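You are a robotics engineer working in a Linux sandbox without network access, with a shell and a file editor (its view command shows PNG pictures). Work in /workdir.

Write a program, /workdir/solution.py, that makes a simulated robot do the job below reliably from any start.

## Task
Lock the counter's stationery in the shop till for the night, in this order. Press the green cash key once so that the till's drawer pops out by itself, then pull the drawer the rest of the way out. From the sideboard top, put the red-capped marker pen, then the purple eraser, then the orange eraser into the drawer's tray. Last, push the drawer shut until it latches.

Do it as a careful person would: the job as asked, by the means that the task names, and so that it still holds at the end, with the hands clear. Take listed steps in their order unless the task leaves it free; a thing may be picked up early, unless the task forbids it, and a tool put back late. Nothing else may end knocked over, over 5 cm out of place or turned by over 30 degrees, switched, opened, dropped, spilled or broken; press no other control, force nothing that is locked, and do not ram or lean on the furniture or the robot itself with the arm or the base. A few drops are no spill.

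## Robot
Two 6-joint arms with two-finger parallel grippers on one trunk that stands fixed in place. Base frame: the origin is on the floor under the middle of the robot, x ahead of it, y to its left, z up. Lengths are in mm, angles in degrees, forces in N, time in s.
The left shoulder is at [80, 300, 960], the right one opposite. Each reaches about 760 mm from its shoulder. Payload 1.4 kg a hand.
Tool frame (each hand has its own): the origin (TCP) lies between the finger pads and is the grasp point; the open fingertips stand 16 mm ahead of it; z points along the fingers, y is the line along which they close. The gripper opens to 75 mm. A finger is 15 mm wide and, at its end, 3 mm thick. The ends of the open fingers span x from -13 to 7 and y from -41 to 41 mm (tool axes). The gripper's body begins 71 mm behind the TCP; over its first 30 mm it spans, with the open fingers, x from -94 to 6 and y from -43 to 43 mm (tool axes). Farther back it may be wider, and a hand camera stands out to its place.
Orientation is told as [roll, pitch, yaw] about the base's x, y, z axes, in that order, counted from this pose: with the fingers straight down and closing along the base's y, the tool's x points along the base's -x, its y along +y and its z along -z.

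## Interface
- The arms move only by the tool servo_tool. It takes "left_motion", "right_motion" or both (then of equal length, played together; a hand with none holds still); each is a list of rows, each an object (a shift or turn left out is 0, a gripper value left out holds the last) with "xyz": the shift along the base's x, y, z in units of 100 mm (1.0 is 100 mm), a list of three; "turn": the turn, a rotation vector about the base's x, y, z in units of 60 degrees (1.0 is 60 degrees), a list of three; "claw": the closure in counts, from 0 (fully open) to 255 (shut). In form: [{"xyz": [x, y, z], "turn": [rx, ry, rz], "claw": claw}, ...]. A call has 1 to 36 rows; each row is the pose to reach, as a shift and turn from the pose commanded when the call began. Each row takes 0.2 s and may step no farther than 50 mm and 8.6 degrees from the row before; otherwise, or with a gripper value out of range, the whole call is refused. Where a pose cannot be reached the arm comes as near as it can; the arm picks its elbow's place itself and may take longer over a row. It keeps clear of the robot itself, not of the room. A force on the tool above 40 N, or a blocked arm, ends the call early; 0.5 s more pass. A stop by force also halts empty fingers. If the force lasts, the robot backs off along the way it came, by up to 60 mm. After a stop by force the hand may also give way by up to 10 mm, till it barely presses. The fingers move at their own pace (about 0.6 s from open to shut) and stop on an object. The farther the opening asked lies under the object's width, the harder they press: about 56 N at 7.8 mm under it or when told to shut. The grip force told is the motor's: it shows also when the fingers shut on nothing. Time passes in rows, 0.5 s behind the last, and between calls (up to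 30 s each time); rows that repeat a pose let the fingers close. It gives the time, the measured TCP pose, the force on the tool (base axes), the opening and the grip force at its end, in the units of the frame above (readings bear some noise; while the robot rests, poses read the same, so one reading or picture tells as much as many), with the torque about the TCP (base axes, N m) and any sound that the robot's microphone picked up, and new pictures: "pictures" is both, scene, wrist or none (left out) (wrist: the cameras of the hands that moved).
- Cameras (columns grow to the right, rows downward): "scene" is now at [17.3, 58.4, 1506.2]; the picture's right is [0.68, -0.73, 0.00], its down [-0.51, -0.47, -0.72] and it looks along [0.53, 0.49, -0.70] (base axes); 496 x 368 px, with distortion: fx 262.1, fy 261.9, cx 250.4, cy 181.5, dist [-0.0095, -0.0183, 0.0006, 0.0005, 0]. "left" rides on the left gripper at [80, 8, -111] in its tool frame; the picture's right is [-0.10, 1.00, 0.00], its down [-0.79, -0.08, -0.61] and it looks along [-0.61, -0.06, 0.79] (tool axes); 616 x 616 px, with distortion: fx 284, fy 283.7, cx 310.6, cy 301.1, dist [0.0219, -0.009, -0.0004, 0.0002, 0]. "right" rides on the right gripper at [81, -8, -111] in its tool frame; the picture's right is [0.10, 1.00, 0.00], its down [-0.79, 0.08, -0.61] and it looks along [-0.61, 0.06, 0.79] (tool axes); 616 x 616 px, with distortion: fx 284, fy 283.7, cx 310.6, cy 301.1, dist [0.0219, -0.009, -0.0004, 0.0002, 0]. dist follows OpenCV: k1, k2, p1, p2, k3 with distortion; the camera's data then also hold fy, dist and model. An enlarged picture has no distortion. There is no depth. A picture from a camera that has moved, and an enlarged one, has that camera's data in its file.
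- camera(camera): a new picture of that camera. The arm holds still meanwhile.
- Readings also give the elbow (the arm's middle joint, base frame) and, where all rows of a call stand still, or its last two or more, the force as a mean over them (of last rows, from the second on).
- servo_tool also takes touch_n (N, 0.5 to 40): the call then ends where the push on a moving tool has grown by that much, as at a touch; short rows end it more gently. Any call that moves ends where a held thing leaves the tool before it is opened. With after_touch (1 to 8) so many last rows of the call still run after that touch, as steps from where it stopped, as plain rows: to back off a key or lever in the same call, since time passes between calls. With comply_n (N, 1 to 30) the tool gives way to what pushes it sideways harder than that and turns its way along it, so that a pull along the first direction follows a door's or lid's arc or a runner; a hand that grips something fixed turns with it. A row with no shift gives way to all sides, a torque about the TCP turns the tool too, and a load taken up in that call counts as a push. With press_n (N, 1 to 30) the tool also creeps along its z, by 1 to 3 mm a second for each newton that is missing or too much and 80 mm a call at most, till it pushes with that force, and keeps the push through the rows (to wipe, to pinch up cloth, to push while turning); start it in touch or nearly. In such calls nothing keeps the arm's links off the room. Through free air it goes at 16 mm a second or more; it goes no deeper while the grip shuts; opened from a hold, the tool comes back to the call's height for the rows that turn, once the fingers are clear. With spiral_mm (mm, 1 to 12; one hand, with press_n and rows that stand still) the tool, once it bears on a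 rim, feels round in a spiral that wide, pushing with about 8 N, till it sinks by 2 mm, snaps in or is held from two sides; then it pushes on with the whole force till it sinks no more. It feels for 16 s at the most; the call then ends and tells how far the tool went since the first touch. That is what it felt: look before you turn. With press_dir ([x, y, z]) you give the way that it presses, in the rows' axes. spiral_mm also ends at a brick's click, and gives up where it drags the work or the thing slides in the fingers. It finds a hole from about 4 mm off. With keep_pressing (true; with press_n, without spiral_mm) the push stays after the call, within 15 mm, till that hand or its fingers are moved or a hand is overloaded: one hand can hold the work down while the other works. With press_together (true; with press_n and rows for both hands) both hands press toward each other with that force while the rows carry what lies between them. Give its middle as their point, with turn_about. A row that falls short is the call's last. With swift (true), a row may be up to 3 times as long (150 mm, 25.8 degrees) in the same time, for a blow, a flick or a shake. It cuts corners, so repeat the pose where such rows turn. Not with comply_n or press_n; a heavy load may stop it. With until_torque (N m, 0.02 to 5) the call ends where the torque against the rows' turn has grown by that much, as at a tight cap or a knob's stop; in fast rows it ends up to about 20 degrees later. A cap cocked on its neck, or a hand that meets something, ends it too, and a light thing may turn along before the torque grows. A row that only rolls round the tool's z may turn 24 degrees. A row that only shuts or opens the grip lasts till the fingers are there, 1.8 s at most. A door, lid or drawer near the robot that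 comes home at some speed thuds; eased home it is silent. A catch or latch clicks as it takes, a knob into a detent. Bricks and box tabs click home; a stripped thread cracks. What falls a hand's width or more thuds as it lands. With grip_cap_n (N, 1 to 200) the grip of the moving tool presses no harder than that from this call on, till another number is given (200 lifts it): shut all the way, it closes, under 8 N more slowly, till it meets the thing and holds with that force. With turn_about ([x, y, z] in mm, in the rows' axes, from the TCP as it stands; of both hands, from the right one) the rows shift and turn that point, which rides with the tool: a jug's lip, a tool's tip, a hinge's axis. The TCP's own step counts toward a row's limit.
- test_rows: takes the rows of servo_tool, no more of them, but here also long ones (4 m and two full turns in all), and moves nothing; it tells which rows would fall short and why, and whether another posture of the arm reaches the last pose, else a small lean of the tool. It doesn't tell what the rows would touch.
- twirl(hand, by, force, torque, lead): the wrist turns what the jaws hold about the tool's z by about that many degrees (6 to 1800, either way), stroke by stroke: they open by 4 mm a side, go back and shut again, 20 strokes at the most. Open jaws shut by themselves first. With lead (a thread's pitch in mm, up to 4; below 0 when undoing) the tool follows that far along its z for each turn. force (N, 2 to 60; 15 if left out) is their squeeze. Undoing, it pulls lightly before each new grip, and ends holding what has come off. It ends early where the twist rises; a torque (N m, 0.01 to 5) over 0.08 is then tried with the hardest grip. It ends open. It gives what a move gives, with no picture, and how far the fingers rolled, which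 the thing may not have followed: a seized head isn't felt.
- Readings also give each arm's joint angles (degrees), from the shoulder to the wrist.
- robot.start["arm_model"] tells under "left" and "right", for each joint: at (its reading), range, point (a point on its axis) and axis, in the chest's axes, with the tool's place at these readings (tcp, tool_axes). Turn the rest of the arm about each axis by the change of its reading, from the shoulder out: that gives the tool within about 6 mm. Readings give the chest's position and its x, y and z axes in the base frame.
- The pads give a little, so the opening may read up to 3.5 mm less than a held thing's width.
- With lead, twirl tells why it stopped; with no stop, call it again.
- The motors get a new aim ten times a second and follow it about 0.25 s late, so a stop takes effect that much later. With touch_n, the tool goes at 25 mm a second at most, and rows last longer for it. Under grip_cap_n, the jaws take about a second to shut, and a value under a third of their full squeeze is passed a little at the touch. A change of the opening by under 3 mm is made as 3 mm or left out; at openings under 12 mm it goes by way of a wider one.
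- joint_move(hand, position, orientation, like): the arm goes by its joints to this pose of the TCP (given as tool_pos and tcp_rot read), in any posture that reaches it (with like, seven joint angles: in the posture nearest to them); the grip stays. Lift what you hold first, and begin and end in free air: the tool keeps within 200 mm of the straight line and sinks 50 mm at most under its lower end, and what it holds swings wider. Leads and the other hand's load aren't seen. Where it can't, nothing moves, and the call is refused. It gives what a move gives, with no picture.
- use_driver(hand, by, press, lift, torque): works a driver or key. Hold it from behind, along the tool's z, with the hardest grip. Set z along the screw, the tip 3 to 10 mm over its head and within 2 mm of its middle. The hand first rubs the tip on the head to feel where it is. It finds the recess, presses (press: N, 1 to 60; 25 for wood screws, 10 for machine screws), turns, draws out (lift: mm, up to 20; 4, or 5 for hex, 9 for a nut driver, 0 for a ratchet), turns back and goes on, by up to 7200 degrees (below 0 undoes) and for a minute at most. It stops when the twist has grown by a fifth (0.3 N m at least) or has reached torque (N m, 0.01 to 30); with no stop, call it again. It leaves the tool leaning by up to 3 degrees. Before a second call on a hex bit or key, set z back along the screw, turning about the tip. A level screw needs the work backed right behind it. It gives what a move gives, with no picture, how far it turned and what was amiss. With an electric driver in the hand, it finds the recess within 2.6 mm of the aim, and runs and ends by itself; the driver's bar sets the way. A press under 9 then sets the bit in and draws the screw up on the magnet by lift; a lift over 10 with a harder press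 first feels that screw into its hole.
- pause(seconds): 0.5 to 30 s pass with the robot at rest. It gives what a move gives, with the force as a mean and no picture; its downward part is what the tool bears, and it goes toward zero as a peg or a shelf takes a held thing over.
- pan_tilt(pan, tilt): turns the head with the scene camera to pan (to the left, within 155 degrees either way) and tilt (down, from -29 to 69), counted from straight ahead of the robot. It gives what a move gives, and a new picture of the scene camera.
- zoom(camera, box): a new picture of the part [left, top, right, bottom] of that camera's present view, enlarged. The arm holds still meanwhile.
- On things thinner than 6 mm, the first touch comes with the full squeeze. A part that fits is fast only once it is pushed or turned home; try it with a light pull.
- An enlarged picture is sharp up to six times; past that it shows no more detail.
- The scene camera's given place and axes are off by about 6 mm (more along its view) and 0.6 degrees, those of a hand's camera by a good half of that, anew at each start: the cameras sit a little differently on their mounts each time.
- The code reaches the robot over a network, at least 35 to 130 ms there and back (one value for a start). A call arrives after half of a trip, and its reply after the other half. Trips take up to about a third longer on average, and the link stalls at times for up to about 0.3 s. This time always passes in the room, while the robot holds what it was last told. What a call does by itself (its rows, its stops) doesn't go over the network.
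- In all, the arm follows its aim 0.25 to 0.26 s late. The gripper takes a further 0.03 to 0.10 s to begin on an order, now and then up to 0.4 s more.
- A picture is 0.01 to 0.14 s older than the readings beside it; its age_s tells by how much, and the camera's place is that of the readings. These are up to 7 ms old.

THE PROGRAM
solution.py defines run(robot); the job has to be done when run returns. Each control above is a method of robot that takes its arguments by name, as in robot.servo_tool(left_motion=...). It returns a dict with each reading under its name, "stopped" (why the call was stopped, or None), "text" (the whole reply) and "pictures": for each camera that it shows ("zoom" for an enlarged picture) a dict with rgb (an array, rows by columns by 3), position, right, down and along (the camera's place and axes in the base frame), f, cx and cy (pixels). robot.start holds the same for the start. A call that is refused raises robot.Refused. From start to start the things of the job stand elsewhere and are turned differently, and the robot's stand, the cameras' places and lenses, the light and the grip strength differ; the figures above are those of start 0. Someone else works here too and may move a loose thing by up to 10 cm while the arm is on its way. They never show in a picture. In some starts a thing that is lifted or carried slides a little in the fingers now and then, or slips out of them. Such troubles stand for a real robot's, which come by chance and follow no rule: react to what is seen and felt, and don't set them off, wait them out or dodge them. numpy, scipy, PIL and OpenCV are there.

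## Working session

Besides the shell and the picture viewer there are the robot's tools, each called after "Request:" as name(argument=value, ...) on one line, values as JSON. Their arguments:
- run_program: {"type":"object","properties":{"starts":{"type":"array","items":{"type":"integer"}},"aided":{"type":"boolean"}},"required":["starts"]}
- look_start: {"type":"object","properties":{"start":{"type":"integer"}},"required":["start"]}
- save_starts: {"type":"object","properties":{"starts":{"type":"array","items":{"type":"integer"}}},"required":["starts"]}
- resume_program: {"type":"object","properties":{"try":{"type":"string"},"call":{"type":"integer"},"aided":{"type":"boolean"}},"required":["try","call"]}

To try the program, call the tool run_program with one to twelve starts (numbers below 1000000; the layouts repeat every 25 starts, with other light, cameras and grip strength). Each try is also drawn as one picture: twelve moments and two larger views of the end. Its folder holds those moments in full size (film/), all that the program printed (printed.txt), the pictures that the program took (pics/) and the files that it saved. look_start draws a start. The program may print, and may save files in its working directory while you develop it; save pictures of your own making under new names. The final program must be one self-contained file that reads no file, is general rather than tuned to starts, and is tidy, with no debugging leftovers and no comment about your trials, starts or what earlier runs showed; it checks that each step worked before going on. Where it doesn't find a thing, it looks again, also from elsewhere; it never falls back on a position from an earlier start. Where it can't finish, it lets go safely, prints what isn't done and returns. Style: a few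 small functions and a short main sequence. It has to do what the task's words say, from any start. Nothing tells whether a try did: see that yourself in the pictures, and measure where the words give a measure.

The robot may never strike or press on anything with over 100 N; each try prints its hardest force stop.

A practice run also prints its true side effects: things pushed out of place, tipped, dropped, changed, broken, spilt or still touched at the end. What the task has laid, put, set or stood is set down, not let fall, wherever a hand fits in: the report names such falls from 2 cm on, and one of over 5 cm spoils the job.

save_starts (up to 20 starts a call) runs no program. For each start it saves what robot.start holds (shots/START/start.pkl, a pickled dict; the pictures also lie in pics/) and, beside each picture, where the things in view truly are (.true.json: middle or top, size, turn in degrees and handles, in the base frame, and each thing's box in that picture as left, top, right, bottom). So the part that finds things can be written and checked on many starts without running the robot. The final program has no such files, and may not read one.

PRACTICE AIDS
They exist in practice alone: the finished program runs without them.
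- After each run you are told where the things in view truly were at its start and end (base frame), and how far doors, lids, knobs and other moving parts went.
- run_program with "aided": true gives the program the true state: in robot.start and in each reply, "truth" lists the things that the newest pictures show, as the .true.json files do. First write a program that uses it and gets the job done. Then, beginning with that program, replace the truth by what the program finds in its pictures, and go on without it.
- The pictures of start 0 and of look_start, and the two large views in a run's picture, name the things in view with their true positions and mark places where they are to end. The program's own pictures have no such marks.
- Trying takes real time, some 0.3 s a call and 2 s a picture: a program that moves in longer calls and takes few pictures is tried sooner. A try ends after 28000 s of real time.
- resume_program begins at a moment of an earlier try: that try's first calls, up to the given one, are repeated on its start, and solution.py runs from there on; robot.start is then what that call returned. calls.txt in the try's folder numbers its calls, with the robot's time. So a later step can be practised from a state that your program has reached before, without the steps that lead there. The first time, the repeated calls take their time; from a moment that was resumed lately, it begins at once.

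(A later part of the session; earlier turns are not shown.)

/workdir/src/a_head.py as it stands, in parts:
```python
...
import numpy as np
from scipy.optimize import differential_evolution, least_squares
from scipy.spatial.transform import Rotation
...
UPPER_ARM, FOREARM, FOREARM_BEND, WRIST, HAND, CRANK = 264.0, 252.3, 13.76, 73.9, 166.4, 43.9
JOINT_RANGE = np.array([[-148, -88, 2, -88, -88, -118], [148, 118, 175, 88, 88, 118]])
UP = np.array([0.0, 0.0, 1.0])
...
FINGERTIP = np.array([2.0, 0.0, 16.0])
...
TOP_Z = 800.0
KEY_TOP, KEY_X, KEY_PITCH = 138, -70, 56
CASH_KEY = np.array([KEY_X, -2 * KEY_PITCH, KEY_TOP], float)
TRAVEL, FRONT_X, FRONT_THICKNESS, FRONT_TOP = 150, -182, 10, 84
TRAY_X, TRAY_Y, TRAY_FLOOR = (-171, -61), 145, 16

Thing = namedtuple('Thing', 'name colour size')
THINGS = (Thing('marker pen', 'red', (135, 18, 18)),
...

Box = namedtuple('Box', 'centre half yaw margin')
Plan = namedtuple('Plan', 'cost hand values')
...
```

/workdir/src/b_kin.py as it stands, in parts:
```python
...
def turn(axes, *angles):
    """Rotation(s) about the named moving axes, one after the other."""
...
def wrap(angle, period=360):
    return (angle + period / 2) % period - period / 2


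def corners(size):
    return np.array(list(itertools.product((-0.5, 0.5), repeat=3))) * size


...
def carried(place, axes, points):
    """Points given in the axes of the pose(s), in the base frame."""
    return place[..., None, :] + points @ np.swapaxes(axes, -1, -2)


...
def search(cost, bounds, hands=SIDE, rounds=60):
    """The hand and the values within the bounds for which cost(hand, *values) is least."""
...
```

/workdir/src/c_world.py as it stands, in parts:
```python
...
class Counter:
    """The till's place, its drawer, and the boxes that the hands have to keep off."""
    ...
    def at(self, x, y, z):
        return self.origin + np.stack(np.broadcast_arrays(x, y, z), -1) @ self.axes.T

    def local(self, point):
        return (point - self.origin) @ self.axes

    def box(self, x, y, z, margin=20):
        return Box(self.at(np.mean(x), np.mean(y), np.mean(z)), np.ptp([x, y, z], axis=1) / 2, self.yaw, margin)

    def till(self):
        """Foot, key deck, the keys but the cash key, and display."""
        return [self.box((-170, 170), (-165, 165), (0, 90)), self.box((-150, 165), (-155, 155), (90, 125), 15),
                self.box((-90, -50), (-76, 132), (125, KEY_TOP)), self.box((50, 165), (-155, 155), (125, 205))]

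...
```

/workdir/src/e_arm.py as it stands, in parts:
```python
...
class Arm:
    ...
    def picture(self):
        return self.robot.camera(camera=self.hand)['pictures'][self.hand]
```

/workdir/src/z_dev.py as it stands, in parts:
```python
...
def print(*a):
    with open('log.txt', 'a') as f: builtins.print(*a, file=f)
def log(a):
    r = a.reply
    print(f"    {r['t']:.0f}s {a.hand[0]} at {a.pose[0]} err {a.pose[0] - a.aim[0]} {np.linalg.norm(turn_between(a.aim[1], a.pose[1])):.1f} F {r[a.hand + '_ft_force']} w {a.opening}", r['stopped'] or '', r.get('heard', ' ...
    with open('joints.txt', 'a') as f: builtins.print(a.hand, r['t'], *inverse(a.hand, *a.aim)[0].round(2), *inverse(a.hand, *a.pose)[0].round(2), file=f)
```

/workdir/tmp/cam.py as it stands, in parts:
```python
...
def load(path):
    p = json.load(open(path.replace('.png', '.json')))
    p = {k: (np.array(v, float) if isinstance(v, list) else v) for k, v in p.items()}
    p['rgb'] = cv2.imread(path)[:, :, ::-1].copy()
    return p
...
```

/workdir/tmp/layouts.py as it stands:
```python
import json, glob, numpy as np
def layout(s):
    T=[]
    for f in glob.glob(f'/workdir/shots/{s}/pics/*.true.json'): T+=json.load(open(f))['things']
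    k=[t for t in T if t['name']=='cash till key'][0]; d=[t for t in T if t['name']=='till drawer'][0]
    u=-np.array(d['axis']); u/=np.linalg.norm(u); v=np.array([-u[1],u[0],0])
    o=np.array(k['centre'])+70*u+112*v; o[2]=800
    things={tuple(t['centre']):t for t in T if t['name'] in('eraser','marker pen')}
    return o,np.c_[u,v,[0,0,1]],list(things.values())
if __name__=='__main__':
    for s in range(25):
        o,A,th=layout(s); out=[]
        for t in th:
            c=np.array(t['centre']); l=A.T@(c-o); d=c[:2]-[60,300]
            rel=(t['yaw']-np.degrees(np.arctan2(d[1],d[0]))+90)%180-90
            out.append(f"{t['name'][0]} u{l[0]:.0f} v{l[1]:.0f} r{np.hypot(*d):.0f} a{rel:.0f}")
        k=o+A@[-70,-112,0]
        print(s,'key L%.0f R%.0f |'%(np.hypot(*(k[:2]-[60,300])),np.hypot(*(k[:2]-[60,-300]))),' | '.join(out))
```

View /workdir/tmp/a.png

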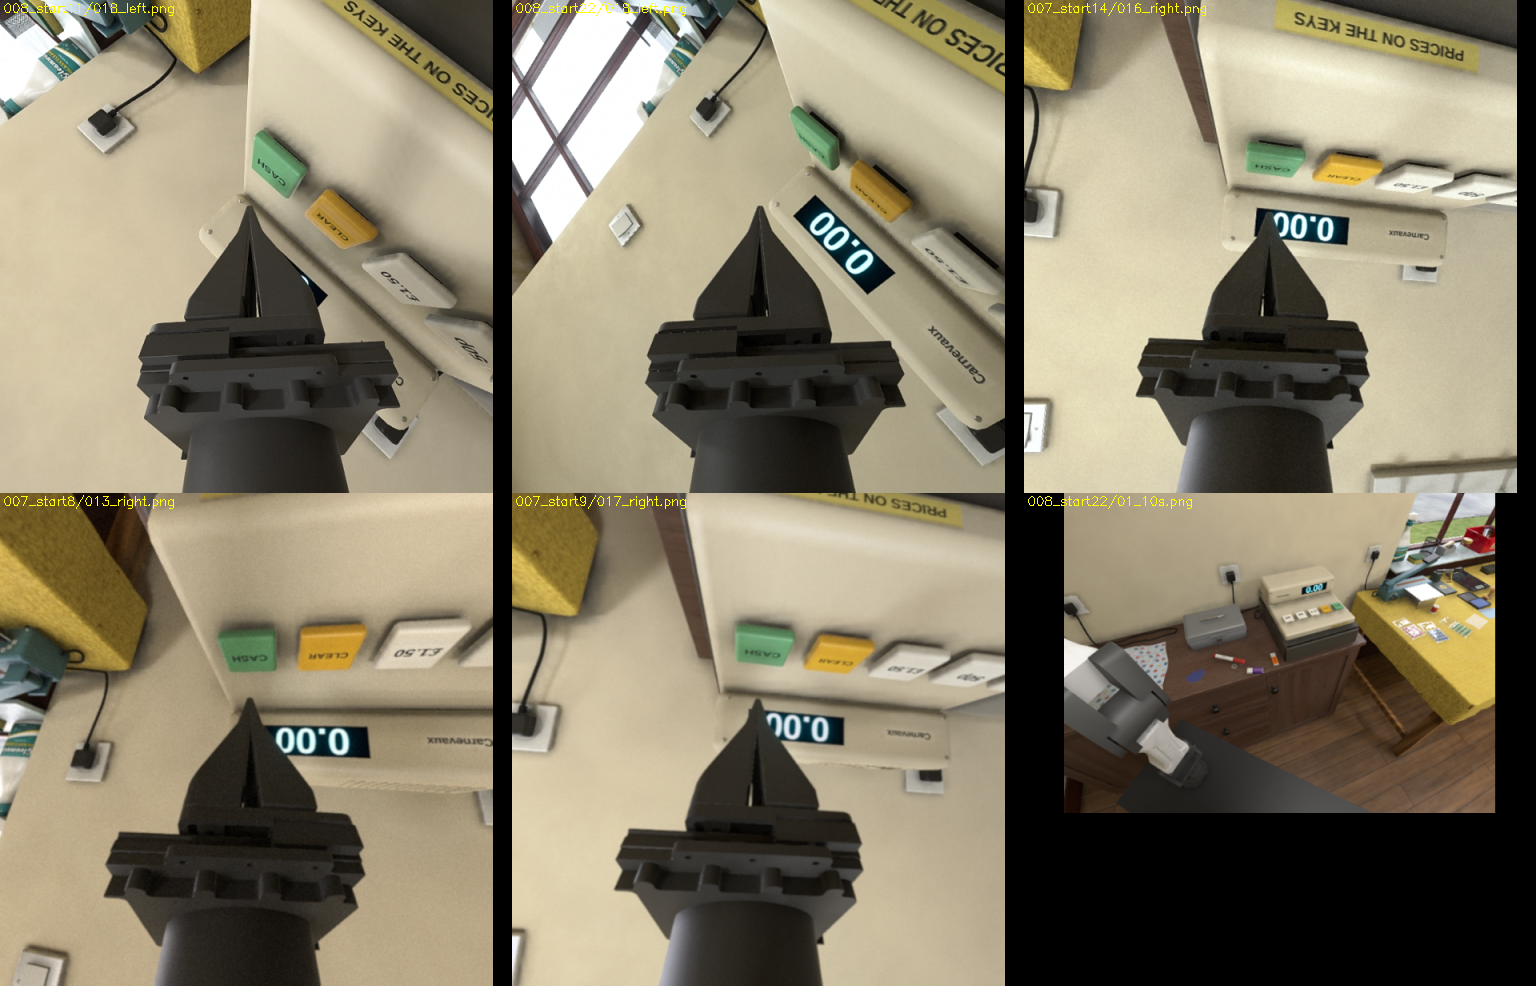

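```bash
cd /workdir && cat > src/d_vision.py <<'E'
# ---------------------------------------------------------------- seeing

def ramp(values, start, end):
    return np.clip((values - start) / (end - start), 0, 1)


class View:
    """A picture without distortion, its camera, and how much each pixel looks like each colour."""

    def __init__(self, picture, shift=0):
        self.origin = np.array(picture['position'], float) + shift
        self.axes = np.array([picture[name] for name in ('right', 'down', 'along')], float)
        self.lens = np.array([[picture['f'], 0, picture['cx']], [0, picture.get('fy', picture['f']), picture['cy']], [0, 0, 1]])
        rgb = cv2.undistort(picture['rgb'], self.lens, np.array(picture.get('dist', np.zeros(5)), float))
        rgb = cv2.GaussianBlur(rgb.astype(np.float32) / 255, (0, 0), 0.7)
        hue, saturation, value = cv2.split(cv2.cvtColor(rgb, cv2.COLOR_RGB2HSV))
        self.redness = np.log((rgb[..., 0] + 0.02) / (rgb[..., 1] + 0.02))
        self.colours = {name: ramp(abs(wrap(hue - middle)), width + 3, width - 3) * ramp(value, 0.1, 0.2)
                        * ramp(saturation, least - 0.07, least + 0.07) for name, (middle, width, least) in HUES.items()}
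        self.colours['white'] = ramp(saturation, 0.38, 0.28) * ramp(value, 0.35, 0.55)

    def pixels(self, points):
        seen = (points - self.origin) @ self.axes.T @ self.lens.T
        return seen[..., :2] / np.maximum(seen[..., 2:], 20)

    def on_level(self, pixel, height):
        ray = np.linalg.solve(self.lens, [*pixel, 1]) @ self.axes
        return self.origin + ray * (height - self.origin[2]) / ray[2]

    def sample(self, image, grid):
        """The image's values where it shows this grid of points."""
        return cv2.remap(image.astype(np.float32), self.pixels(grid).astype(np.float32), None, cv2.INTER_LINEAR)

    def paint(self, solids):
        """A picture that holds at each pixel the number, from 1 on, of the convex solid seen there."""
        canvas = np.zeros(self.redness.shape, np.uint8)
        for index in np.argsort([-np.linalg.norm(points.mean(0) - self.origin) for points in solids]):
            cv2.fillConvexPoly(canvas, cv2.convexHull(np.int32(16 * self.pixels(solids[index]))), int(index) + 1, shift=4)
        return canvas

    def agreement(self, colours, solids):
        """For each solid, how many pixels it covers and how many of them have its colour."""
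        canvas = self.paint(solids)
        left, top, width, height = cv2.boundingRect(canvas)
        window = np.s_[top:top + height, left:left + width]
        masks = [canvas[window] == index + 1 for index in range(len(solids))]
        return np.array([(mask.sum(), self.colours[colour][window][mask].sum()) for colour, mask in zip(colours, masks)]).T

    def spots(self, colour, height):
        """Where the largest patches of that colour are, if they lie at that height."""
        _, _, stats, middles = cv2.connectedComponentsWithStats(np.uint8(self.colours[colour] > 0.5))
        areas = stats[1:, cv2.CC_STAT_AREA]
        return [self.on_level(middles[index + 1], height) for index in np.argsort(-areas)[:12] if areas[index] > 15]


def fit(view, model, place, yaw, pivot=None):
    """Move the model from this guess until its colours lie on the picture's.

    Given a pivot, the camera is a hand's: its height and its lean about the pivot are in doubt too.
    """
    colours, parts = zip(*model)
    weights = np.where(np.array(colours) == 'white', 0.5, 1)
    doubt = np.array([20, 20, 20] + [] * (pivot is None) + [7, 3, 3] * (pivot is not None), float)
    centre = place if pivot is None else pivot

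    def pose(values):
        dx, dy, spin, dz, *lean = np.pad(values * doubt, (0, 6 - len(values)))
        return place + [dx, dy, dz], yaw + spin, lean

    def compare(values):
        middle, heading, lean = pose(values)
        axes, tip = turn('Z', heading), turn('XY', *lean)
        return view.agreement(colours, [carried(centre, tip, carried(middle - centre, axes, part)) for part in parts])

    def misfit(values):
        covered, agreeing = compare(values)
        return (covered / 2 - agreeing) @ weights / scale + 0.004 * values @ values

    values = np.zeros(len(doubt))
    scale = compare(values)[0] @ weights + 1
    for reach in (0.5, 0.2):
        simplex = values + reach * np.eye(len(doubt) + 1, len(doubt))
        values = minimize(misfit, values, method='Nelder-Mead',
                          options={'initial_simplex': simplex, 'xatol': 0.01, 'fatol': 1e-3}).x
    covered, agreeing = compare(values)
    shares = agreeing / (covered + 10)
    return Sighting(*pose(values)[:2], min(shares[0], agreeing.sum() / (covered.sum() + 10)), pose(values)[2])


def find(view, model, height, allowed, pivot=None):
    """The best sighting of the model, tried from each patch of its first colour; None if there is no good one."""
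    colours, parts = zip(*model)
    lead = parts[0].mean(0)

    def share(guess):
        covered, agreeing = view.agreement(colours, [carried(guess[0], turn('Z', guess[1]), part) for part in parts])
        return (agreeing / (covered + 10))[:2].mean()

    guesses = [max(((spot - turn('Z', yaw) @ lead, yaw) for yaw in range(-180, 180, 15)), key=share)
               for spot in view.spots(colours[0], height + lead[2]) if allowed(spot)]
    sightings = [fit(view, model, *guess, pivot) for guess in sorted(guesses, key=share)[-2:]]
    return max((seen for seen in sightings if seen.share > 0.6), key=lambda seen: seen.share, default=None)


def drawer_opening(view, counter):
    """How far the drawer is out: below its grey front the picture turns to the brown of wood."""
    outs = np.arange(-20.0, TRAVEL + 25)
    edge = counter.at(FRONT_X - outs[:, None], np.linspace(-130, 130, 50), FRONT_BOTTOM)
    redness = np.median(view.sample(view.redness, edge), axis=1)
    rise = np.convolve(redness, np.r_[np.ones(5), 0, -np.ones(5)] / 5, 'valid')
    return outs[5 + rise.argmax()], rise.max()


def clutter(view, counter, known):
    """Boxes round whatever else is not bare wood; it counts as tall where the picture allows that."""
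    x, y = np.mgrid[SPACE_X[0]:SPACE_X[1]:2, SPACE_Y[0]:SPACE_Y[1]:2]
    wood = np.median(view.sample(view.redness, counter.at(x, y, 0))[x < 0])
    solids = [carried(box.centre, turn('Z', box.yaw), corners(2 * box.half + 6)) for box in counter.till() + known]
    other = (view.redness < wood - 0.07) & (view.colours['blue'] < 0.1) & (view.paint(solids) == 0)
    boxes = []
    for height, margin in ((2, 4), (95, 30)):
        mask = np.all([view.sample(other, counter.at(x, y, z)) > 0.5 for z in (0, 0.85 * height)], axis=0)
        mask = cv2.morphologyEx(np.uint8(mask), cv2.MORPH_CLOSE, np.ones((3, 3)))
        count, labels = cv2.connectedComponents(cv2.morphologyEx(mask, cv2.MORPH_OPEN, np.ones((5, 5))))
        boxes += [counter.box(*([part[labels == label].min(), part[labels == label].max()] for part in (x, y)),
                              (0, height), margin) for label in range(1, count)]
    return boxes


E
python3 - <<'E'
s=open('/workdir/src/a_head.py').read()
a=s.index("Thing = namedtuple"); b=s.index("Box = namedtuple")
s=s[:a]+'''SPACE_X, SPACE_Y = (-186, 200), (170, 560)

# Colours as (hue, its spread, least saturation), and what is looked for as convex parts of these colours.
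HUES = {'red': (-1, 14, 0.55), 'orange': (24, 10, 0.66), 'amber': (42, 12, 0.55), 'green': (130, 45, 0.22),
        'blue': (235, 35, 0.25), 'purple': (280, 31, 0.3)}


def block(x, y, z):
    return np.array(list(itertools.product(x, y, z)), float)


def rod(x, radius):
    return np.array([(end, radius * np.cos(a), radius * np.sin(a)) for end in x for a in np.arange(12) * np.pi / 6])


def eraser(colour):
    return (colour, block((-30, 10), (-11, 11), (-6, 6))), ('white', block((10, 31), (-11, 11), (-6, 6)))


KEYS = (('green', block((-20, 20), (-20, 20), (-8, 0))), ('amber', block((-20, 20), (36, 76), (-8, 0))))
THINGS = {'marker pen': (('red', rod((-67, -17), 9)), ('white', rod((-17, 60), 8.5)), ('red', rod((60, 67), 8.5))),
          'purple eraser': eraser('purple'), 'orange eraser': eraser('orange')}

Sighting = namedtuple('Sighting', 'place yaw share lean')
'''+s[b:]
s=s.replace("TRAVEL, FRONT_X, FRONT_THICKNESS, FRONT_TOP = 150, -182, 10, 84","TRAVEL, FRONT_X, FRONT_THICKNESS, FRONT_BOTTOM, FRONT_TOP = 150, -182, 10, 5, 84")
s=s.replace("TRAY_X, TRAY_Y, TRAY_FLOOR = (-171, -61), 145, 16\n\n","TRAY_X, TRAY_Y, TRAY_FLOOR = (-171, -61), 145, 16\n")
s=s.replace("differential_evolution, least_squares","differential_evolution, minimize").replace("[148, 118, 175, 88, 88, 118]","[148, 118, 160, 88, 88, 118]")
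open('/workdir/src/a_head.py','w').write(s)
E
cat > tmp/vis.py <<'E'
import sys,time,glob,re; sys.path.insert(0,'/workdir/tmp')
exec(''.join(open(f'/workdir/src/{n}.py').read() for n in('a_head','b_kin','c_world','d_vision')))
from layouts import layout
from cam import load
np.set_printoptions(suppress=True,precision=1,linewidth=200)
def truth(s):
    o,A,th=layout(s%25); return Counter(o,np.degrees(np.arctan2(A[1,0],A[0,0]))),th
def draw(view,p,items):
    im=cv2.undistort(p['rgb'],view.lens,np.array(p.get('dist',np.zeros(5)),float))[...,::-1].copy()
    for pts in items: cv2.polylines(im,[cv2.convexHull(np.int32(16*view.pixels(pts)))],True,(0,255,0),1,cv2.LINE_AA,4)
    return im
def boxpts(b): return carried(b.centre,turn('Z',b.yaw),corners(2*b.half))
def size_of(m): return np.ptp(np.vstack([p for _,p in m]),axis=0)
E
cat > tmp/v1.py <<'E'
exec(open('/workdir/tmp/vis.py').read())
ims=[]
for r in sorted(glob.glob('runs/00[678]_*')):
    s=int(r.split('start')[1]); T,th=truth(s); t0=time.time()
    a=find(View(load(f'{r}/pics/006_scene.png')),KEYS,TOP_Z+KEY_TOP,lambda p:np.hypot(*p[:2])<1200)
    k=find(View(load(f'{r}/pics/007_zoom.png')),KEYS,TOP_Z+KEY_TOP,lambda p:True)
    c=Counter(k.place-turn('Z',k.yaw)@CASH_KEY,k.yaw)
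    print(r,'wide',(a.place-T.at(*CASH_KEY))[:2],round(a.yaw-T.yaw,1),round(a.share,2),'zoom',(k.place-T.at(*CASH_KEY))[:2],round(k.yaw-T.yaw,1),round(k.share,2),f'{time.time()-t0:.1f}s',
      'drawer',[np.round(drawer_opening(View(load(f)),c),2).tolist() for f in sorted(glob.glob(f'{r}/pics/*_zoom.png'))[3:]])
    p=load(f'{r}/pics/009_zoom.png'); v=View(p); items=[]; known=[]
    for n,m in THINGS.items():
        sz=size_of(m); f=find(v,m,TOP_Z+sz[2]/2,lambda p:True)
        if not f: print('   ',n,'NOT FOUND'); continue
        t=min(th,key=lambda t:np.linalg.norm(t['centre']-f.place))
        print('    ',n,(f.place-t['centre'])[:2],'local',(c.local(f.place)-T.local(np.array(t['centre'])))[:2],round(wrap(f.yaw-t['yaw'],180),1),round(f.share,2),end='')
        items+=[carried(f.place,turn('Z',f.yaw),q) for _,q in m]; known.append(Box(f.place,sz/2,f.yaw,10))
    cl=clutter(v,c,known); print('\n      ',[(np.r_[c.local(b.centre)-b.half,c.local(b.centre)+b.half][[0,3,1,4,5]]).round().astype(int).tolist() for b in cl])
    ims.append(draw(v,p,items+[boxpts(b) for b in cl]))
cv2.imwrite('tmp/a.png',np.vstack([np.hstack(ims[i:i+3]) for i in (0,3,6)]))
E
python3 tmp/v1.py
```

```text
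runs/006_start4 wide [25.9 -4.9] -3.9 0.7 zoom [22.2 -4.4] -1.8 0.87 0.4s drawer [[103.0, 0.2], [151.0, 0.19], [151.0, 0.19], [-2.0, 0.15]]
     marker pen [22.7 -3.8] local [-15.7  -2.8] -0.5 0.87     purple eraser [23.  -2.4] local [-11.9   2.2] 3.5 0.7     orange eraser [21.9 -5.1] local [-15.3   0.1] -2.2 0.7
       [[-146, -124, 348, 370, 2], [6, 198, 276, 558, 2], [6, 128, 276, 522, 95], [82, 90, 548, 558, 95], [124, 132, 194, 202, 95]]
runs/007_start11 wide [-4.8 21.9] 1.9 0.64 zoom [-4.  20.1] 1.1 0.85 0.3s drawer [[-4.0, 0.16], [-4.0, 0.15], [-4.0, 0.15], [-4.0, 0.15]]
     marker pen [-13.2  14.9] local [-1.5  4.1] 0.7 0.87     purple eraser [-10.9  17.4] local [0.5 3.5] 0.1 0.76     orange eraser [-12.9  18.1] local [-0.1  3.9] 2.5 0.81
       [[-132, -110, 352, 374, 2], [24, 198, 264, 542, 2], [134, 146, 170, 180, 2], [24, 198, 266, 530, 95]]
runs/007_start12 wide [-5.3 -2.2] 0.9 0.69 zoom [-10.   -2.5] -2.3 0.84 0.2s drawer [[100.0, 0.2], [147.0, 0.18], [138.0, 0.18], [-3.0, 0.15]]
     marker pen [-6.4 -2.9] local [-16.1  -3.4] -0.8 0.89     purple eraser [-5.5 -1.9] local [-10.3  -2.7] -0.3 0.73     orange eraser [-7.8 -3.5] local [-13.3  -1. ] 2.0 0.83
       [[-134, -126, 350, 360, 2], [4, 198, 276, 558, 2], [114, 122, 194, 202, 2], [190, 198, 232, 250, 2], [4, 150, 276, 558, 95], [114, 124, 194, 202, 95]]Traceback (most recent call last):
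  File "/workdir/tmp/v1.py", line 8, in <module>
    print(r,'wide',(a.place-T.at(*CASH_KEY))[:2],round(a.yaw-T.yaw,1),round(a.share,2),'zoom',(k.place-T.at(*CASH_KEY))[:2],round(k.yaw-T.yaw,1),round(k.share,2),f'{time.time()-t0:.1f}s',
                    ^^^^^^^
AttributeError: 'NoneType' object has no attribute 'place'
```

View /workdir/tmp/a.png

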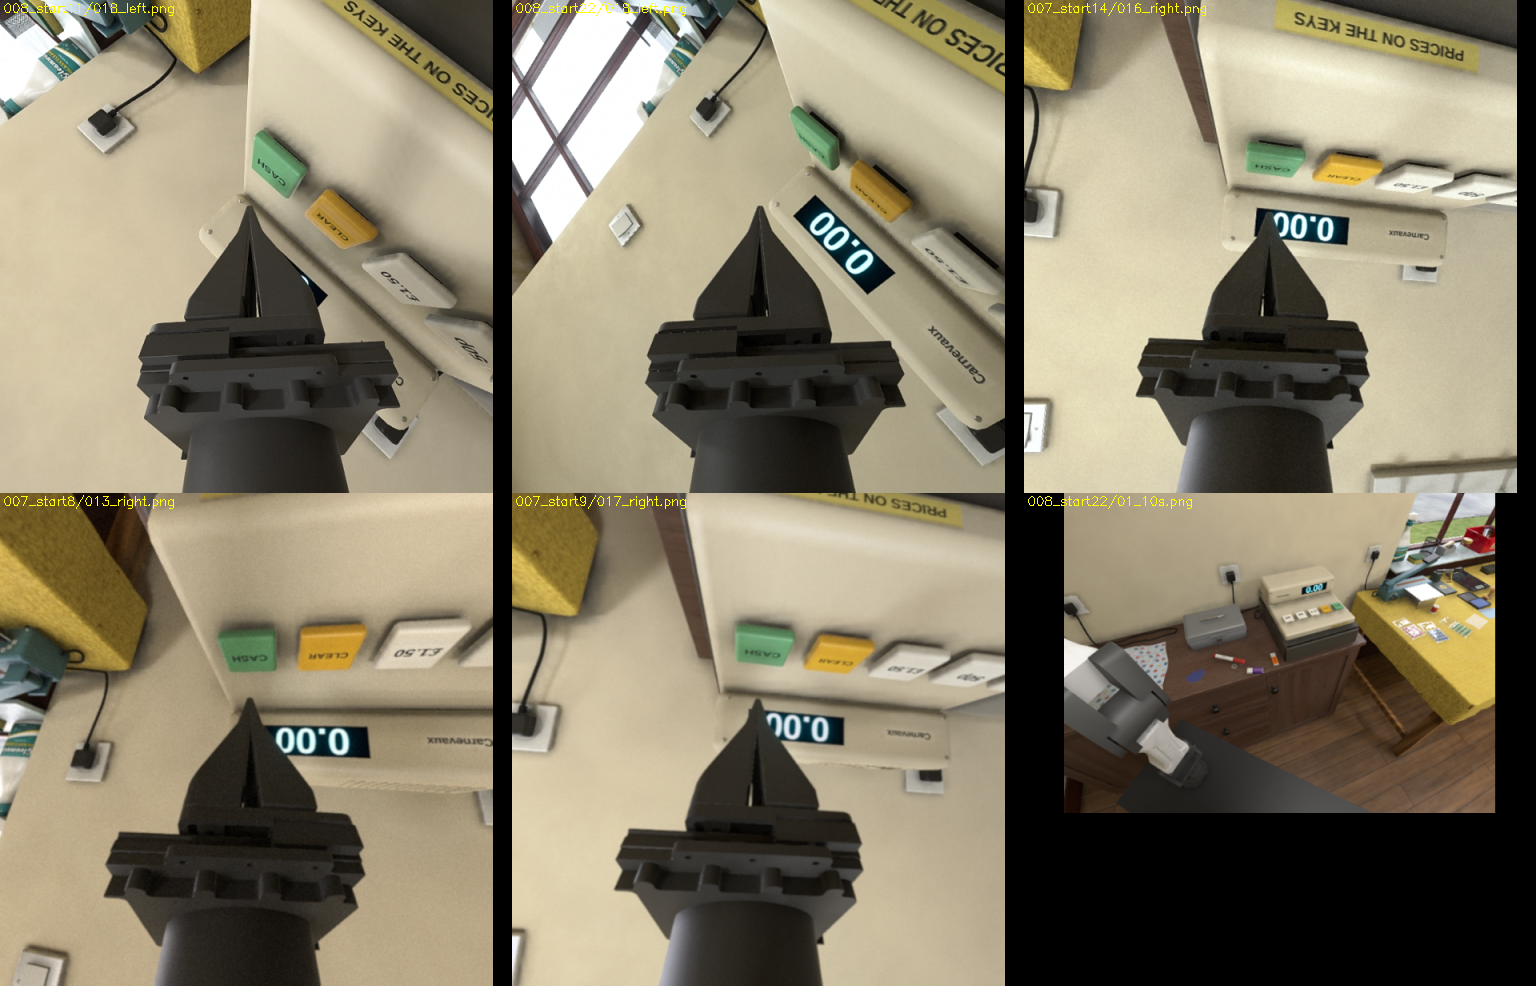

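```bash
cd /workdir && python3 - <<'E'
s=open('/workdir/src/a_head.py').read()
s=s.replace("THINGS = {","TILL = KEYS + (('light', block((-80, -65), (-10, 240), (-48, -25))), ('dark', block((-95, -80), (-10, 240), (-49, -48))))\nTHINGS = {")
open('/workdir/src/a_head.py','w').write(s)
s=open('/workdir/src/d_vision.py').read()
s=s.replace("        self.colours['white'] = ramp(saturation, 0.38, 0.28) * ramp(value, 0.35, 0.55)\n","        self.colours.update(white=ramp(saturation, 0.38, 0.28) * ramp(value, 0.35, 0.55),\n                            light=ramp(value, 0.3, 0.5), dark=ramp(value, 0.5, 0.3))\n")
s=s.replace("weights = np.where(np.array(colours) == 'white', 0.5, 1)","weights = np.where(np.isin(colours, list(HUES)), 1, 0.5)")
s=s.replace("def find(view, model, height, allowed, pivot=None):","def find(view, model, height, allowed, pivot=None, least=0.55):").replace("seen.share > 0.6","seen.share > least")
open('/workdir/src/d_vision.py','w').write(s)
s=open('/workdir/tmp/v1.py').read()
s=s.replace("<1200)","<1200,least=0.3)").replace("KEYS","TILL")
open('/workdir/tmp/v1.py','w').write(s)
E
python3 tmp/v1.py
```

```text
runs/006_start4 wide [30.1 -4.7] -0.4 0.65 zoom [25.4 -5.3] -2.4 0.86 0.3s drawer [[107.0, 0.19], [155.0, 0.19], [155.0, 0.19], [2.0, 0.15]]
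     marker pen [22.7 -3.8] local [-23.8  -3.1] -0.5 0.87     purple eraser [23.  -2.4] local [-18.9   3. ] 3.5 0.7     orange eraser [21.9 -5.1] local [-22.9   1.1] -2.2 0.7
       [[-154, -132, 348, 370, 2], [-2, 198, 278, 558, 2], [120, 128, 186, 194, 2], [190, 198, 238, 276, 2], [-2, 120, 278, 526, 95], [120, 130, 186, 194, 95]]
runs/007_start11 wide [ 0.2 23.9] 0.2 0.65 zoom [-2.7 21.2] -0.9 0.84 0.3s drawer [[2.0, 0.15], [2.0, 0.14], [2.0, 0.14], [2.0, 0.14]]
     marker pen [-13.2  14.9] local [-18.6   1.9] 0.7 0.87     purple eraser [-10.9  17.4] local [-14.1   2.6] 0.1 0.76     orange eraser [-12.9  18.1] local [-15.4   5.7] 2.5 0.81
       [[-150, -128, 350, 372, 2], [0, 198, 268, 552, 2], [122, 146, 170, 188, 2], [192, 198, 236, 250, 2], [0, 190, 270, 538, 95]]
runs/007_start12 wide [-3.5 -1.2] -1.4 0.62 zoom [-6.8 -2.9] -3.2 0.83 0.3s drawer [[105.0, 0.19], [152.0, 0.17], [143.0, 0.18], [2.0, 0.15]]
     marker pen [-6.4 -2.9] local [-26.4  -4.6] -0.8 0.89     purple eraser [-5.5 -1.9] local [-18.7  -3.8] -0.3 0.73     orange eraser [-7.8 -3.5] local [-22.1  -0.9] 2.0 0.83
       [[-146, -136, 348, 358, 2], [-8, 198, 278, 558, 2], [114, 128, 182, 190, 2], [192, 198, 202, 218, 2], [194, 198, 182, 192, 2], [-8, 142, 278, 558, 95], [106, 114, 196, 204, 95], [114, 130, 182, 192, 95]]
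runs/007_start14 wide [ 7.9 -4. ] -1.1 0.59 zoom [ 3.9 -6.1] -3.2 0.86 0.3s drawer [[107.0, 0.19], [155.0, 0.18], [155.0, 0.18], [3.0, 0.14]]
     marker pen [ 2.5 -0.7] local [-31.8   1. ] -0.8 0.81     purple eraser [ 3.4 -2.3] local [-24.1  -2.6] 0.3 0.82     orange eraser [ 5.1 -0.6] local [-21.3   7.3] -2.1 0.8
       [[-156, -134, 350, 372, 2], [-4, 198, 282, 558, 2], [126, 140, 182, 194, 2], [192, 198, 246, 262, 2], [-4, 130, 282, 558, 95], [116, 124, 198, 208, 95], [126, 138, 182, 194, 95]]
runs/007_start22 wide [ 4.5 12. ] -0.4 0.56 zoom [2.8 8.2] -1.5 0.78 0.3s drawer [[1.0, 0.16], [2.0, 0.16], [2.0, 0.15], [2.0, 0.14]]
     marker pen [-0.2  3.7] local [-17.9  -1.7] -0.0 0.89     purple eraser [-0.1  1.8] local [-16.9  -5.5] 1.8 0.77     orange eraser [-1.   2.7] local [-14.6  -3.5] 0.3 0.71
       [[-148, -128, 348, 370, 2], [2, 198, 260, 540, 2], [120, 132, 170, 184, 2], [192, 198, 220, 242, 2], [2, 198, 260, 540, 95]]
runs/007_start8 wide [ 9.4 16.2] -0.4 0.58 zoom [ 5.9 16. ] -1.9 0.78 0.3s drawer [[104.0, 0.17], [152.0, 0.17], [152.0, 0.17], [0.0, 0.14]]
     marker pen [ 2.  14.5] local [-21.2  -2.7] 0.2 0.9     purple eraser [ 2.5 15.5] local [-15.9  -4.2] -3.5 0.75     orange eraser [ 4.8 15.1] local [-12.    1.5] 1.9 0.8
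       [[-148, -128, 346, 368, 2], [-138, -128, 470, 478, 2], [2, 198, 256, 552, 2], [126, 142, 170, 182, 2], [2, 192, 270, 532, 95]]
runs/007_start9 wide [-6.7  0.1] -0.6 0.62 zoom [-11.7  -1.6] -2.7 0.83 0.3s drawer [[102.0, 0.18], [150.0, 0.17], [150.0, 0.18], [0.0, 0.13]]
     marker pen [-17.5  -9.5] local [-24.9 -11.5] -0.6 0.69     purple eraser [-17.2  -9.8] local [-24.7  -7.1] -0.0 0.78     orange eraser [-15.4  -8.5] local [-19.6  -8.6] 2.0 0.79
       [[-156, -134, 338, 360, 2], [-12, 198, 270, 558, 2], [186, 198, 174, 216, 2], [-12, 144, 270, 552, 95], [106, 124, 174, 188, 95]]
runs/008_start11 wide [ 0.2 23.9] 0.2 0.65 zoom [-1.8 21.2] -0.4 0.84 0.3s drawer [[105.0, 0.19], [102.0, 0.18], [117.0, 0.18], [1.0, 0.14]]
     marker pen [-13.9  14.2] local [-16.3   3.2] 0.9 0.87     purple eraser [-10.9  17.3] local [-11.5   3.5] 2.6 0.76     orange eraser [-12.9  18.1] local [-12.4   5.9] 2.7 0.81
       [[-148, -124, 352, 374, 2], [6, 198, 240, 550, 2], [124, 142, 170, 186, 2], [6, 198, 272, 536, 95]]
runs/008_start22 wide [ 4.5 12. ] -0.4 0.56 zoom [3.2 8.2] -1.3 0.78 0.4s drawer [[1.0, 0.15], [1.0, 0.15], [2.0, 0.15], [1.0, 0.15]]
     marker pen [-0.2  3.6] local [-17.   -1.5] 0.1 0.89     purple eraser [-0.1  2.1] local [-16.   -4.7] 3.0 0.77     orange eraser [-0.9  2.7] local [-14.  -3.] 0.6 0.71
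       [[-148, -128, 348, 370, 2], [4, 198, 260, 540, 2], [120, 134, 170, 184, 2], [192, 198, 230, 246, 2], [4, 198, 260, 540, 95]]
```

View /workdir/tmp/a.png

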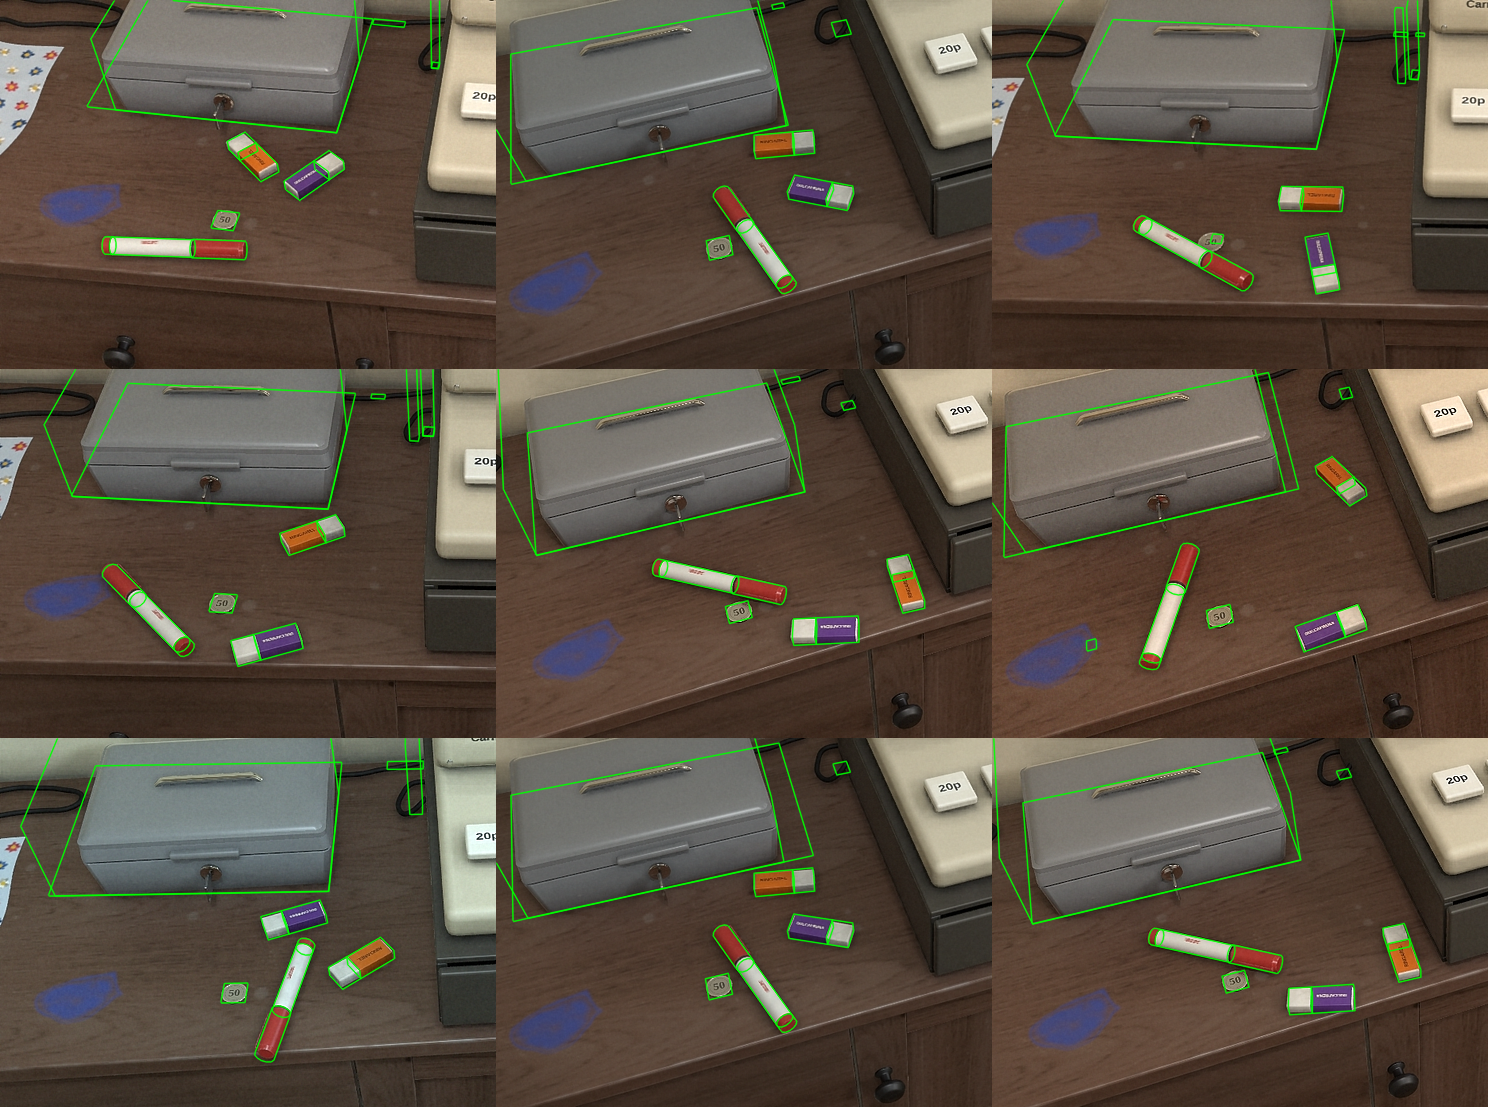

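```bash
cd /workdir && python3 - <<'E'
import re
s=open('/workdir/src/a_head.py').read()
s=re.sub(r"TILL = KEYS.*\n","",s)
s=s.replace("KEY_TOP, KEY_X, KEY_PITCH = 138, -70, 56","KEY_TOP, KEY_X, KEY_PITCH = 138, -70, 56\nDECK_X, FOOT_TOP = -150, 90")
open('/workdir/src/a_head.py','w').write(s)
s=open('/workdir/src/d_vision.py').read()
s=s.replace("        self.colours.update(white=ramp(saturation, 0.38, 0.28) * ramp(value, 0.35, 0.55),\n                            light=ramp(value, 0.3, 0.5), dark=ramp(value, 0.5, 0.3))\n","        self.colours['white'] = ramp(saturation, 0.38, 0.28) * ramp(value, 0.35, 0.55)\n")
s=s.replace("        self.redness = np.log(","        self.brightness, self.redness = value, np.log(")
s=s.replace("weights = np.where(np.isin(colours, list(HUES)), 1, 0.5)","weights = np.where(np.array(colours) == 'white', 0.5, 1)")
a=s.index("def drawer_opening"); b=s.index("def clutter")
s=s[:a]+'''def edge(view, image, counter, xs, z, blur):
    """Where, along these x of the till, the image rises most across the till's width, and by how much."""
    profile = view.sample(image, counter.at(xs[:, None], np.linspace(-130, 130, 66), z)).mean(1)
    rise = np.convolve(profile, np.r_[np.ones(blur), 0, -np.ones(blur)] / blur, 'valid')
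    return xs[blur + rise.argmax()], rise.max()


def till_at(view, key):
    """The till with its cash key as sighted, turned so that the light deck's front edge is sharpest."""
    tries = [Counter(key.place - turn('Z', yaw) @ CASH_KEY, yaw) for yaw in key.yaw + np.arange(-6, 6, 0.1)]
    xs = DECK_X + np.arange(-20, 20, 0.5)
    return max(tries, key=lambda counter: edge(view, view.brightness, counter, xs, FOOT_TOP, 2)[1])


def drawer_opening(view, counter):
    """How far the drawer is out: below its grey front the picture turns to the brown of wood."""
    x, rise = edge(view, view.redness, counter, FRONT_X - np.arange(-20.0, TRAVEL + 25), FRONT_BOTTOM, 5)
    return FRONT_X - x, rise


'''+s[b:]
s=s.replace("for height, margin in ((2, 4), (95, 30)):","for height, margin, least in ((2, 4, 5), (95, 30, 13)):").replace("np.ones((5, 5))","np.ones((least, least))")
open('/workdir/src/d_vision.py','w').write(s)
s=open('/workdir/tmp/v1.py').read()
s=s.replace("TILL","KEYS").replace("c=Counter(k.place-turn('Z',k.yaw)@CASH_KEY,k.yaw)","c=till_at(View(load(f'{r}/pics/007_zoom.png')),k)").replace("round(k.yaw-T.yaw,1)","round(c.yaw-T.yaw,1)")
open('/workdir/tmp/v1.py','w').write(s)
E
python3 tmp/v1.py | grep -v '^       \['
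cat > tmp/v2.py <<'E'
exec(open('/workdir/tmp/vis.py').read())
import ast
ims=[]
for r in sorted(glob.glob('runs/00[678]_*')):
    s=int(r.split('start')[1]); T,th=truth(s)
    snaps=[l for l in open(f'{r}/log.txt') if l.startswith('SNAP')]
    pics=sorted(f for f in glob.glob(f'{r}/pics/*.png') if re.search('left|right',f) and '/000_' not in f)
    for l,f in zip(snaps,pics):
        m=re.match(r'SNAP (.*?) (left|right) (\[.*?\]) (\[\[.*?\]\]) (.*)',l); tag,hand=m[1],m[2]; tcp=np.array(ast.literal_eval(m[3])); R=np.array(ast.literal_eval(m[4])); tr=ast.literal_eval(m[5])
        if tag=='key': model,P,yaw=KEYS,T.at(*CASH_KEY),T.yaw
        elif tag.startswith('hover') and not r.startswith('runs/008'):
            model=THINGS[tag[6:]]; t=min([t for t in tr if t[0]!='till drawer'],key=lambda t:np.linalg.norm(np.array(t[1])-tcp-[0,0,-45])); P,yaw=np.array(t[1]),t[2]
        else: continue
        p=load(f); v=View(p); t0=time.time(); tip=tcp+R@FINGERTIP
        k=find(v,model,P[2],lambda q:np.linalg.norm(q-P)<150,tip,least=0.1)
        if not k: print(r,tag,'NONE'); continue
        print(r[5:],tag[:9].ljust(9),hand[0],'tilt %2.0f'%np.degrees(np.arccos(-R[2,2])),k.place-P,'yaw %.1f'%wrap(k.yaw-yaw,180),'lean',np.array(k.lean),'share %.2f'%k.share,f'{time.time()-t0:.1f}s')
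        im=draw(v,p,[carried(tip,turn('XY',*k.lean),carried(k.place-tip,turn('Z',k.yaw),q)) for _,q in model]); ims.append(im[:290,160:470])
while len(ims)%6: ims.append(ims[0]*0)
cv2.imwrite('tmp/a.png',cv2.resize(np.vstack([np.hstack(ims[i:i+6]) for i in range(0,len(ims),6)]),None,fx=.85,fy=.85,interpolation=cv2.INTER_AREA))
E
python3 tmp/v2.py
```

```text
runs/006_start4 wide [25.9 -4.9] -3.9 0.7 zoom [22.2 -4.4] 0.1 0.87 0.3s drawer [[99.0, 0.21], [147.0, 0.21], [147.0, 0.21], [-6.0, 0.16]]
     marker pen [22.7 -3.8] local [1.1 0.7] -0.5 0.87     purple eraser [23.  -2.4] local [1.3 1.9] 3.5 0.7     orange eraser [21.9 -5.1] local [ 0.2 -0.8] -2.2 0.7
runs/007_start11 wide [-4.8 21.9] 1.9 0.64 zoom [-4.  20.1] 1.2 0.85 0.3s drawer [[-4.0, 0.16], [-4.0, 0.15], [-4.0, 0.15], [-4.0, 0.15]]
     marker pen [-13.2  14.9] local [-0.7  4.2] 0.7 0.87     purple eraser [-10.9  17.4] local [1.1 3.5] 0.1 0.76     orange eraser [-12.9  18.1] local [0.6 3.8] 2.5 0.81
runs/007_start12 wide [-5.3 -2.2] 0.9 0.69 zoom [-10.   -2.5] -0.2 0.84 0.3s drawer [[96.0, 0.22], [142.0, 0.2], [134.0, 0.21], [-7.0, 0.16]]
     marker pen [-6.4 -2.9] local [ 1.6 -0.6] -0.8 0.89     purple eraser [-5.5 -1.9] local [3.  0.3] -0.3 0.73     orange eraser [-7.8 -3.5] local [ 0.7 -1. ] 2.0 0.83
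runs/007_start14 wide [ 2.6 -3.9] 0.6 0.59 zoom [ 1.2 -5.9] -0.4 0.86 0.4s drawer [[99.0, 0.22], [147.0, 0.2], [147.0, 0.2], [-6.0, 0.16]]
     marker pen [ 2.5 -0.7] local [-2.4  4.8] -0.8 0.81     purple eraser [ 3.4 -2.3] local [-0.7  2.9] 0.3 0.82     orange eraser [ 5.1 -0.6] local [1.1 5.6] -2.1 0.8
runs/007_start22 wide [-1.   9.8] 4.8 0.59 zoom [-0.2  6.8] 0.2 0.82 0.2s drawer [[-5.0, 0.17], [-4.0, 0.16], [-5.0, 0.16], [-5.0, 0.16]]
     marker pen [-0.2  3.7] local [-0.6 -2.1] -0.0 0.89     purple eraser [-0.1  1.8] local [-2.1 -3.2] 1.8 0.77     orange eraser [-1.   2.7] local [-2.4 -2.1] 0.3 0.71
runs/007_start8 wide [ 9.5 15.5] 4.0 0.58 zoom [ 2.9 15. ] 0.1 0.79 0.2s drawer [[97.0, 0.21], [145.0, 0.21], [144.0, 0.21], [-7.0, 0.16]]
     marker pen [ 2.  14.5] local [ 0.1 -0.5] 0.2 0.9     purple eraser [ 2.5 15.5] local [0.4 0.7] -3.5 0.75     orange eraser [ 4.8 15.1] local [ 2.5 -0.1] 1.9 0.8
runs/007_start9 wide [-10.3   1.6] -4.6 0.57 zoom [-14.3  -1.3] 0.4 0.81 0.3s drawer [[93.0, 0.2], [141.0, 0.19], [141.0, 0.2], [-8.0, 0.15]]
     marker pen [-17.5  -9.5] local [ 0.1 -7.7] -0.6 0.69     purple eraser [-17.2  -9.8] local [ 0.3 -8.8] -0.0 0.78     orange eraser [-15.4  -8.5] local [ 1.6 -7.1] 2.0 0.79
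runs/008_start11 wide [-4.8 21.9] 1.9 0.64 zoom [-3.3 19.9] 1.2 0.84 0.3s drawer [[100.0, 0.21], [97.0, 0.2], [111.0, 0.2], [-4.0, 0.15]]
     marker pen [-13.9  14.2] local [-2.5  4.7] 0.9 0.87     purple eraser [-10.9  17.3] local [0.3 4. ] 2.6 0.76     orange eraser [-12.9  18.1] local [-0.   4.4] 2.7 0.81
runs/008_start22 wide [-1.   9.8] 4.8 0.59 zoom [0.3 5.8] 0.3 0.82 0.3s drawer [[-6.0, 0.17], [-5.0, 0.16], [-5.0, 0.16], [-6.0, 0.16]]
     marker pen [-0.2  3.6] local [ 0.7 -1.1] 0.1 0.89     purple eraser [-0.1  2.1] local [-0.7 -1.7] 3.0 0.77     orange eraser [-0.9  2.7] local [-1.3 -0.9] 0.6 0.71Traceback (most recent call last):
  File "/workdir/tmp/v2.py", line 6, in <module>
    snaps=[l for l in open(f'{r}/log.txt') if l.startswith('SNAP')]
                      ~~~~^^^^^^^^^^^^^^^^
FileNotFoundError: [Errno 2] No such file or directory: 'runs/006_start4/log.txt'
```

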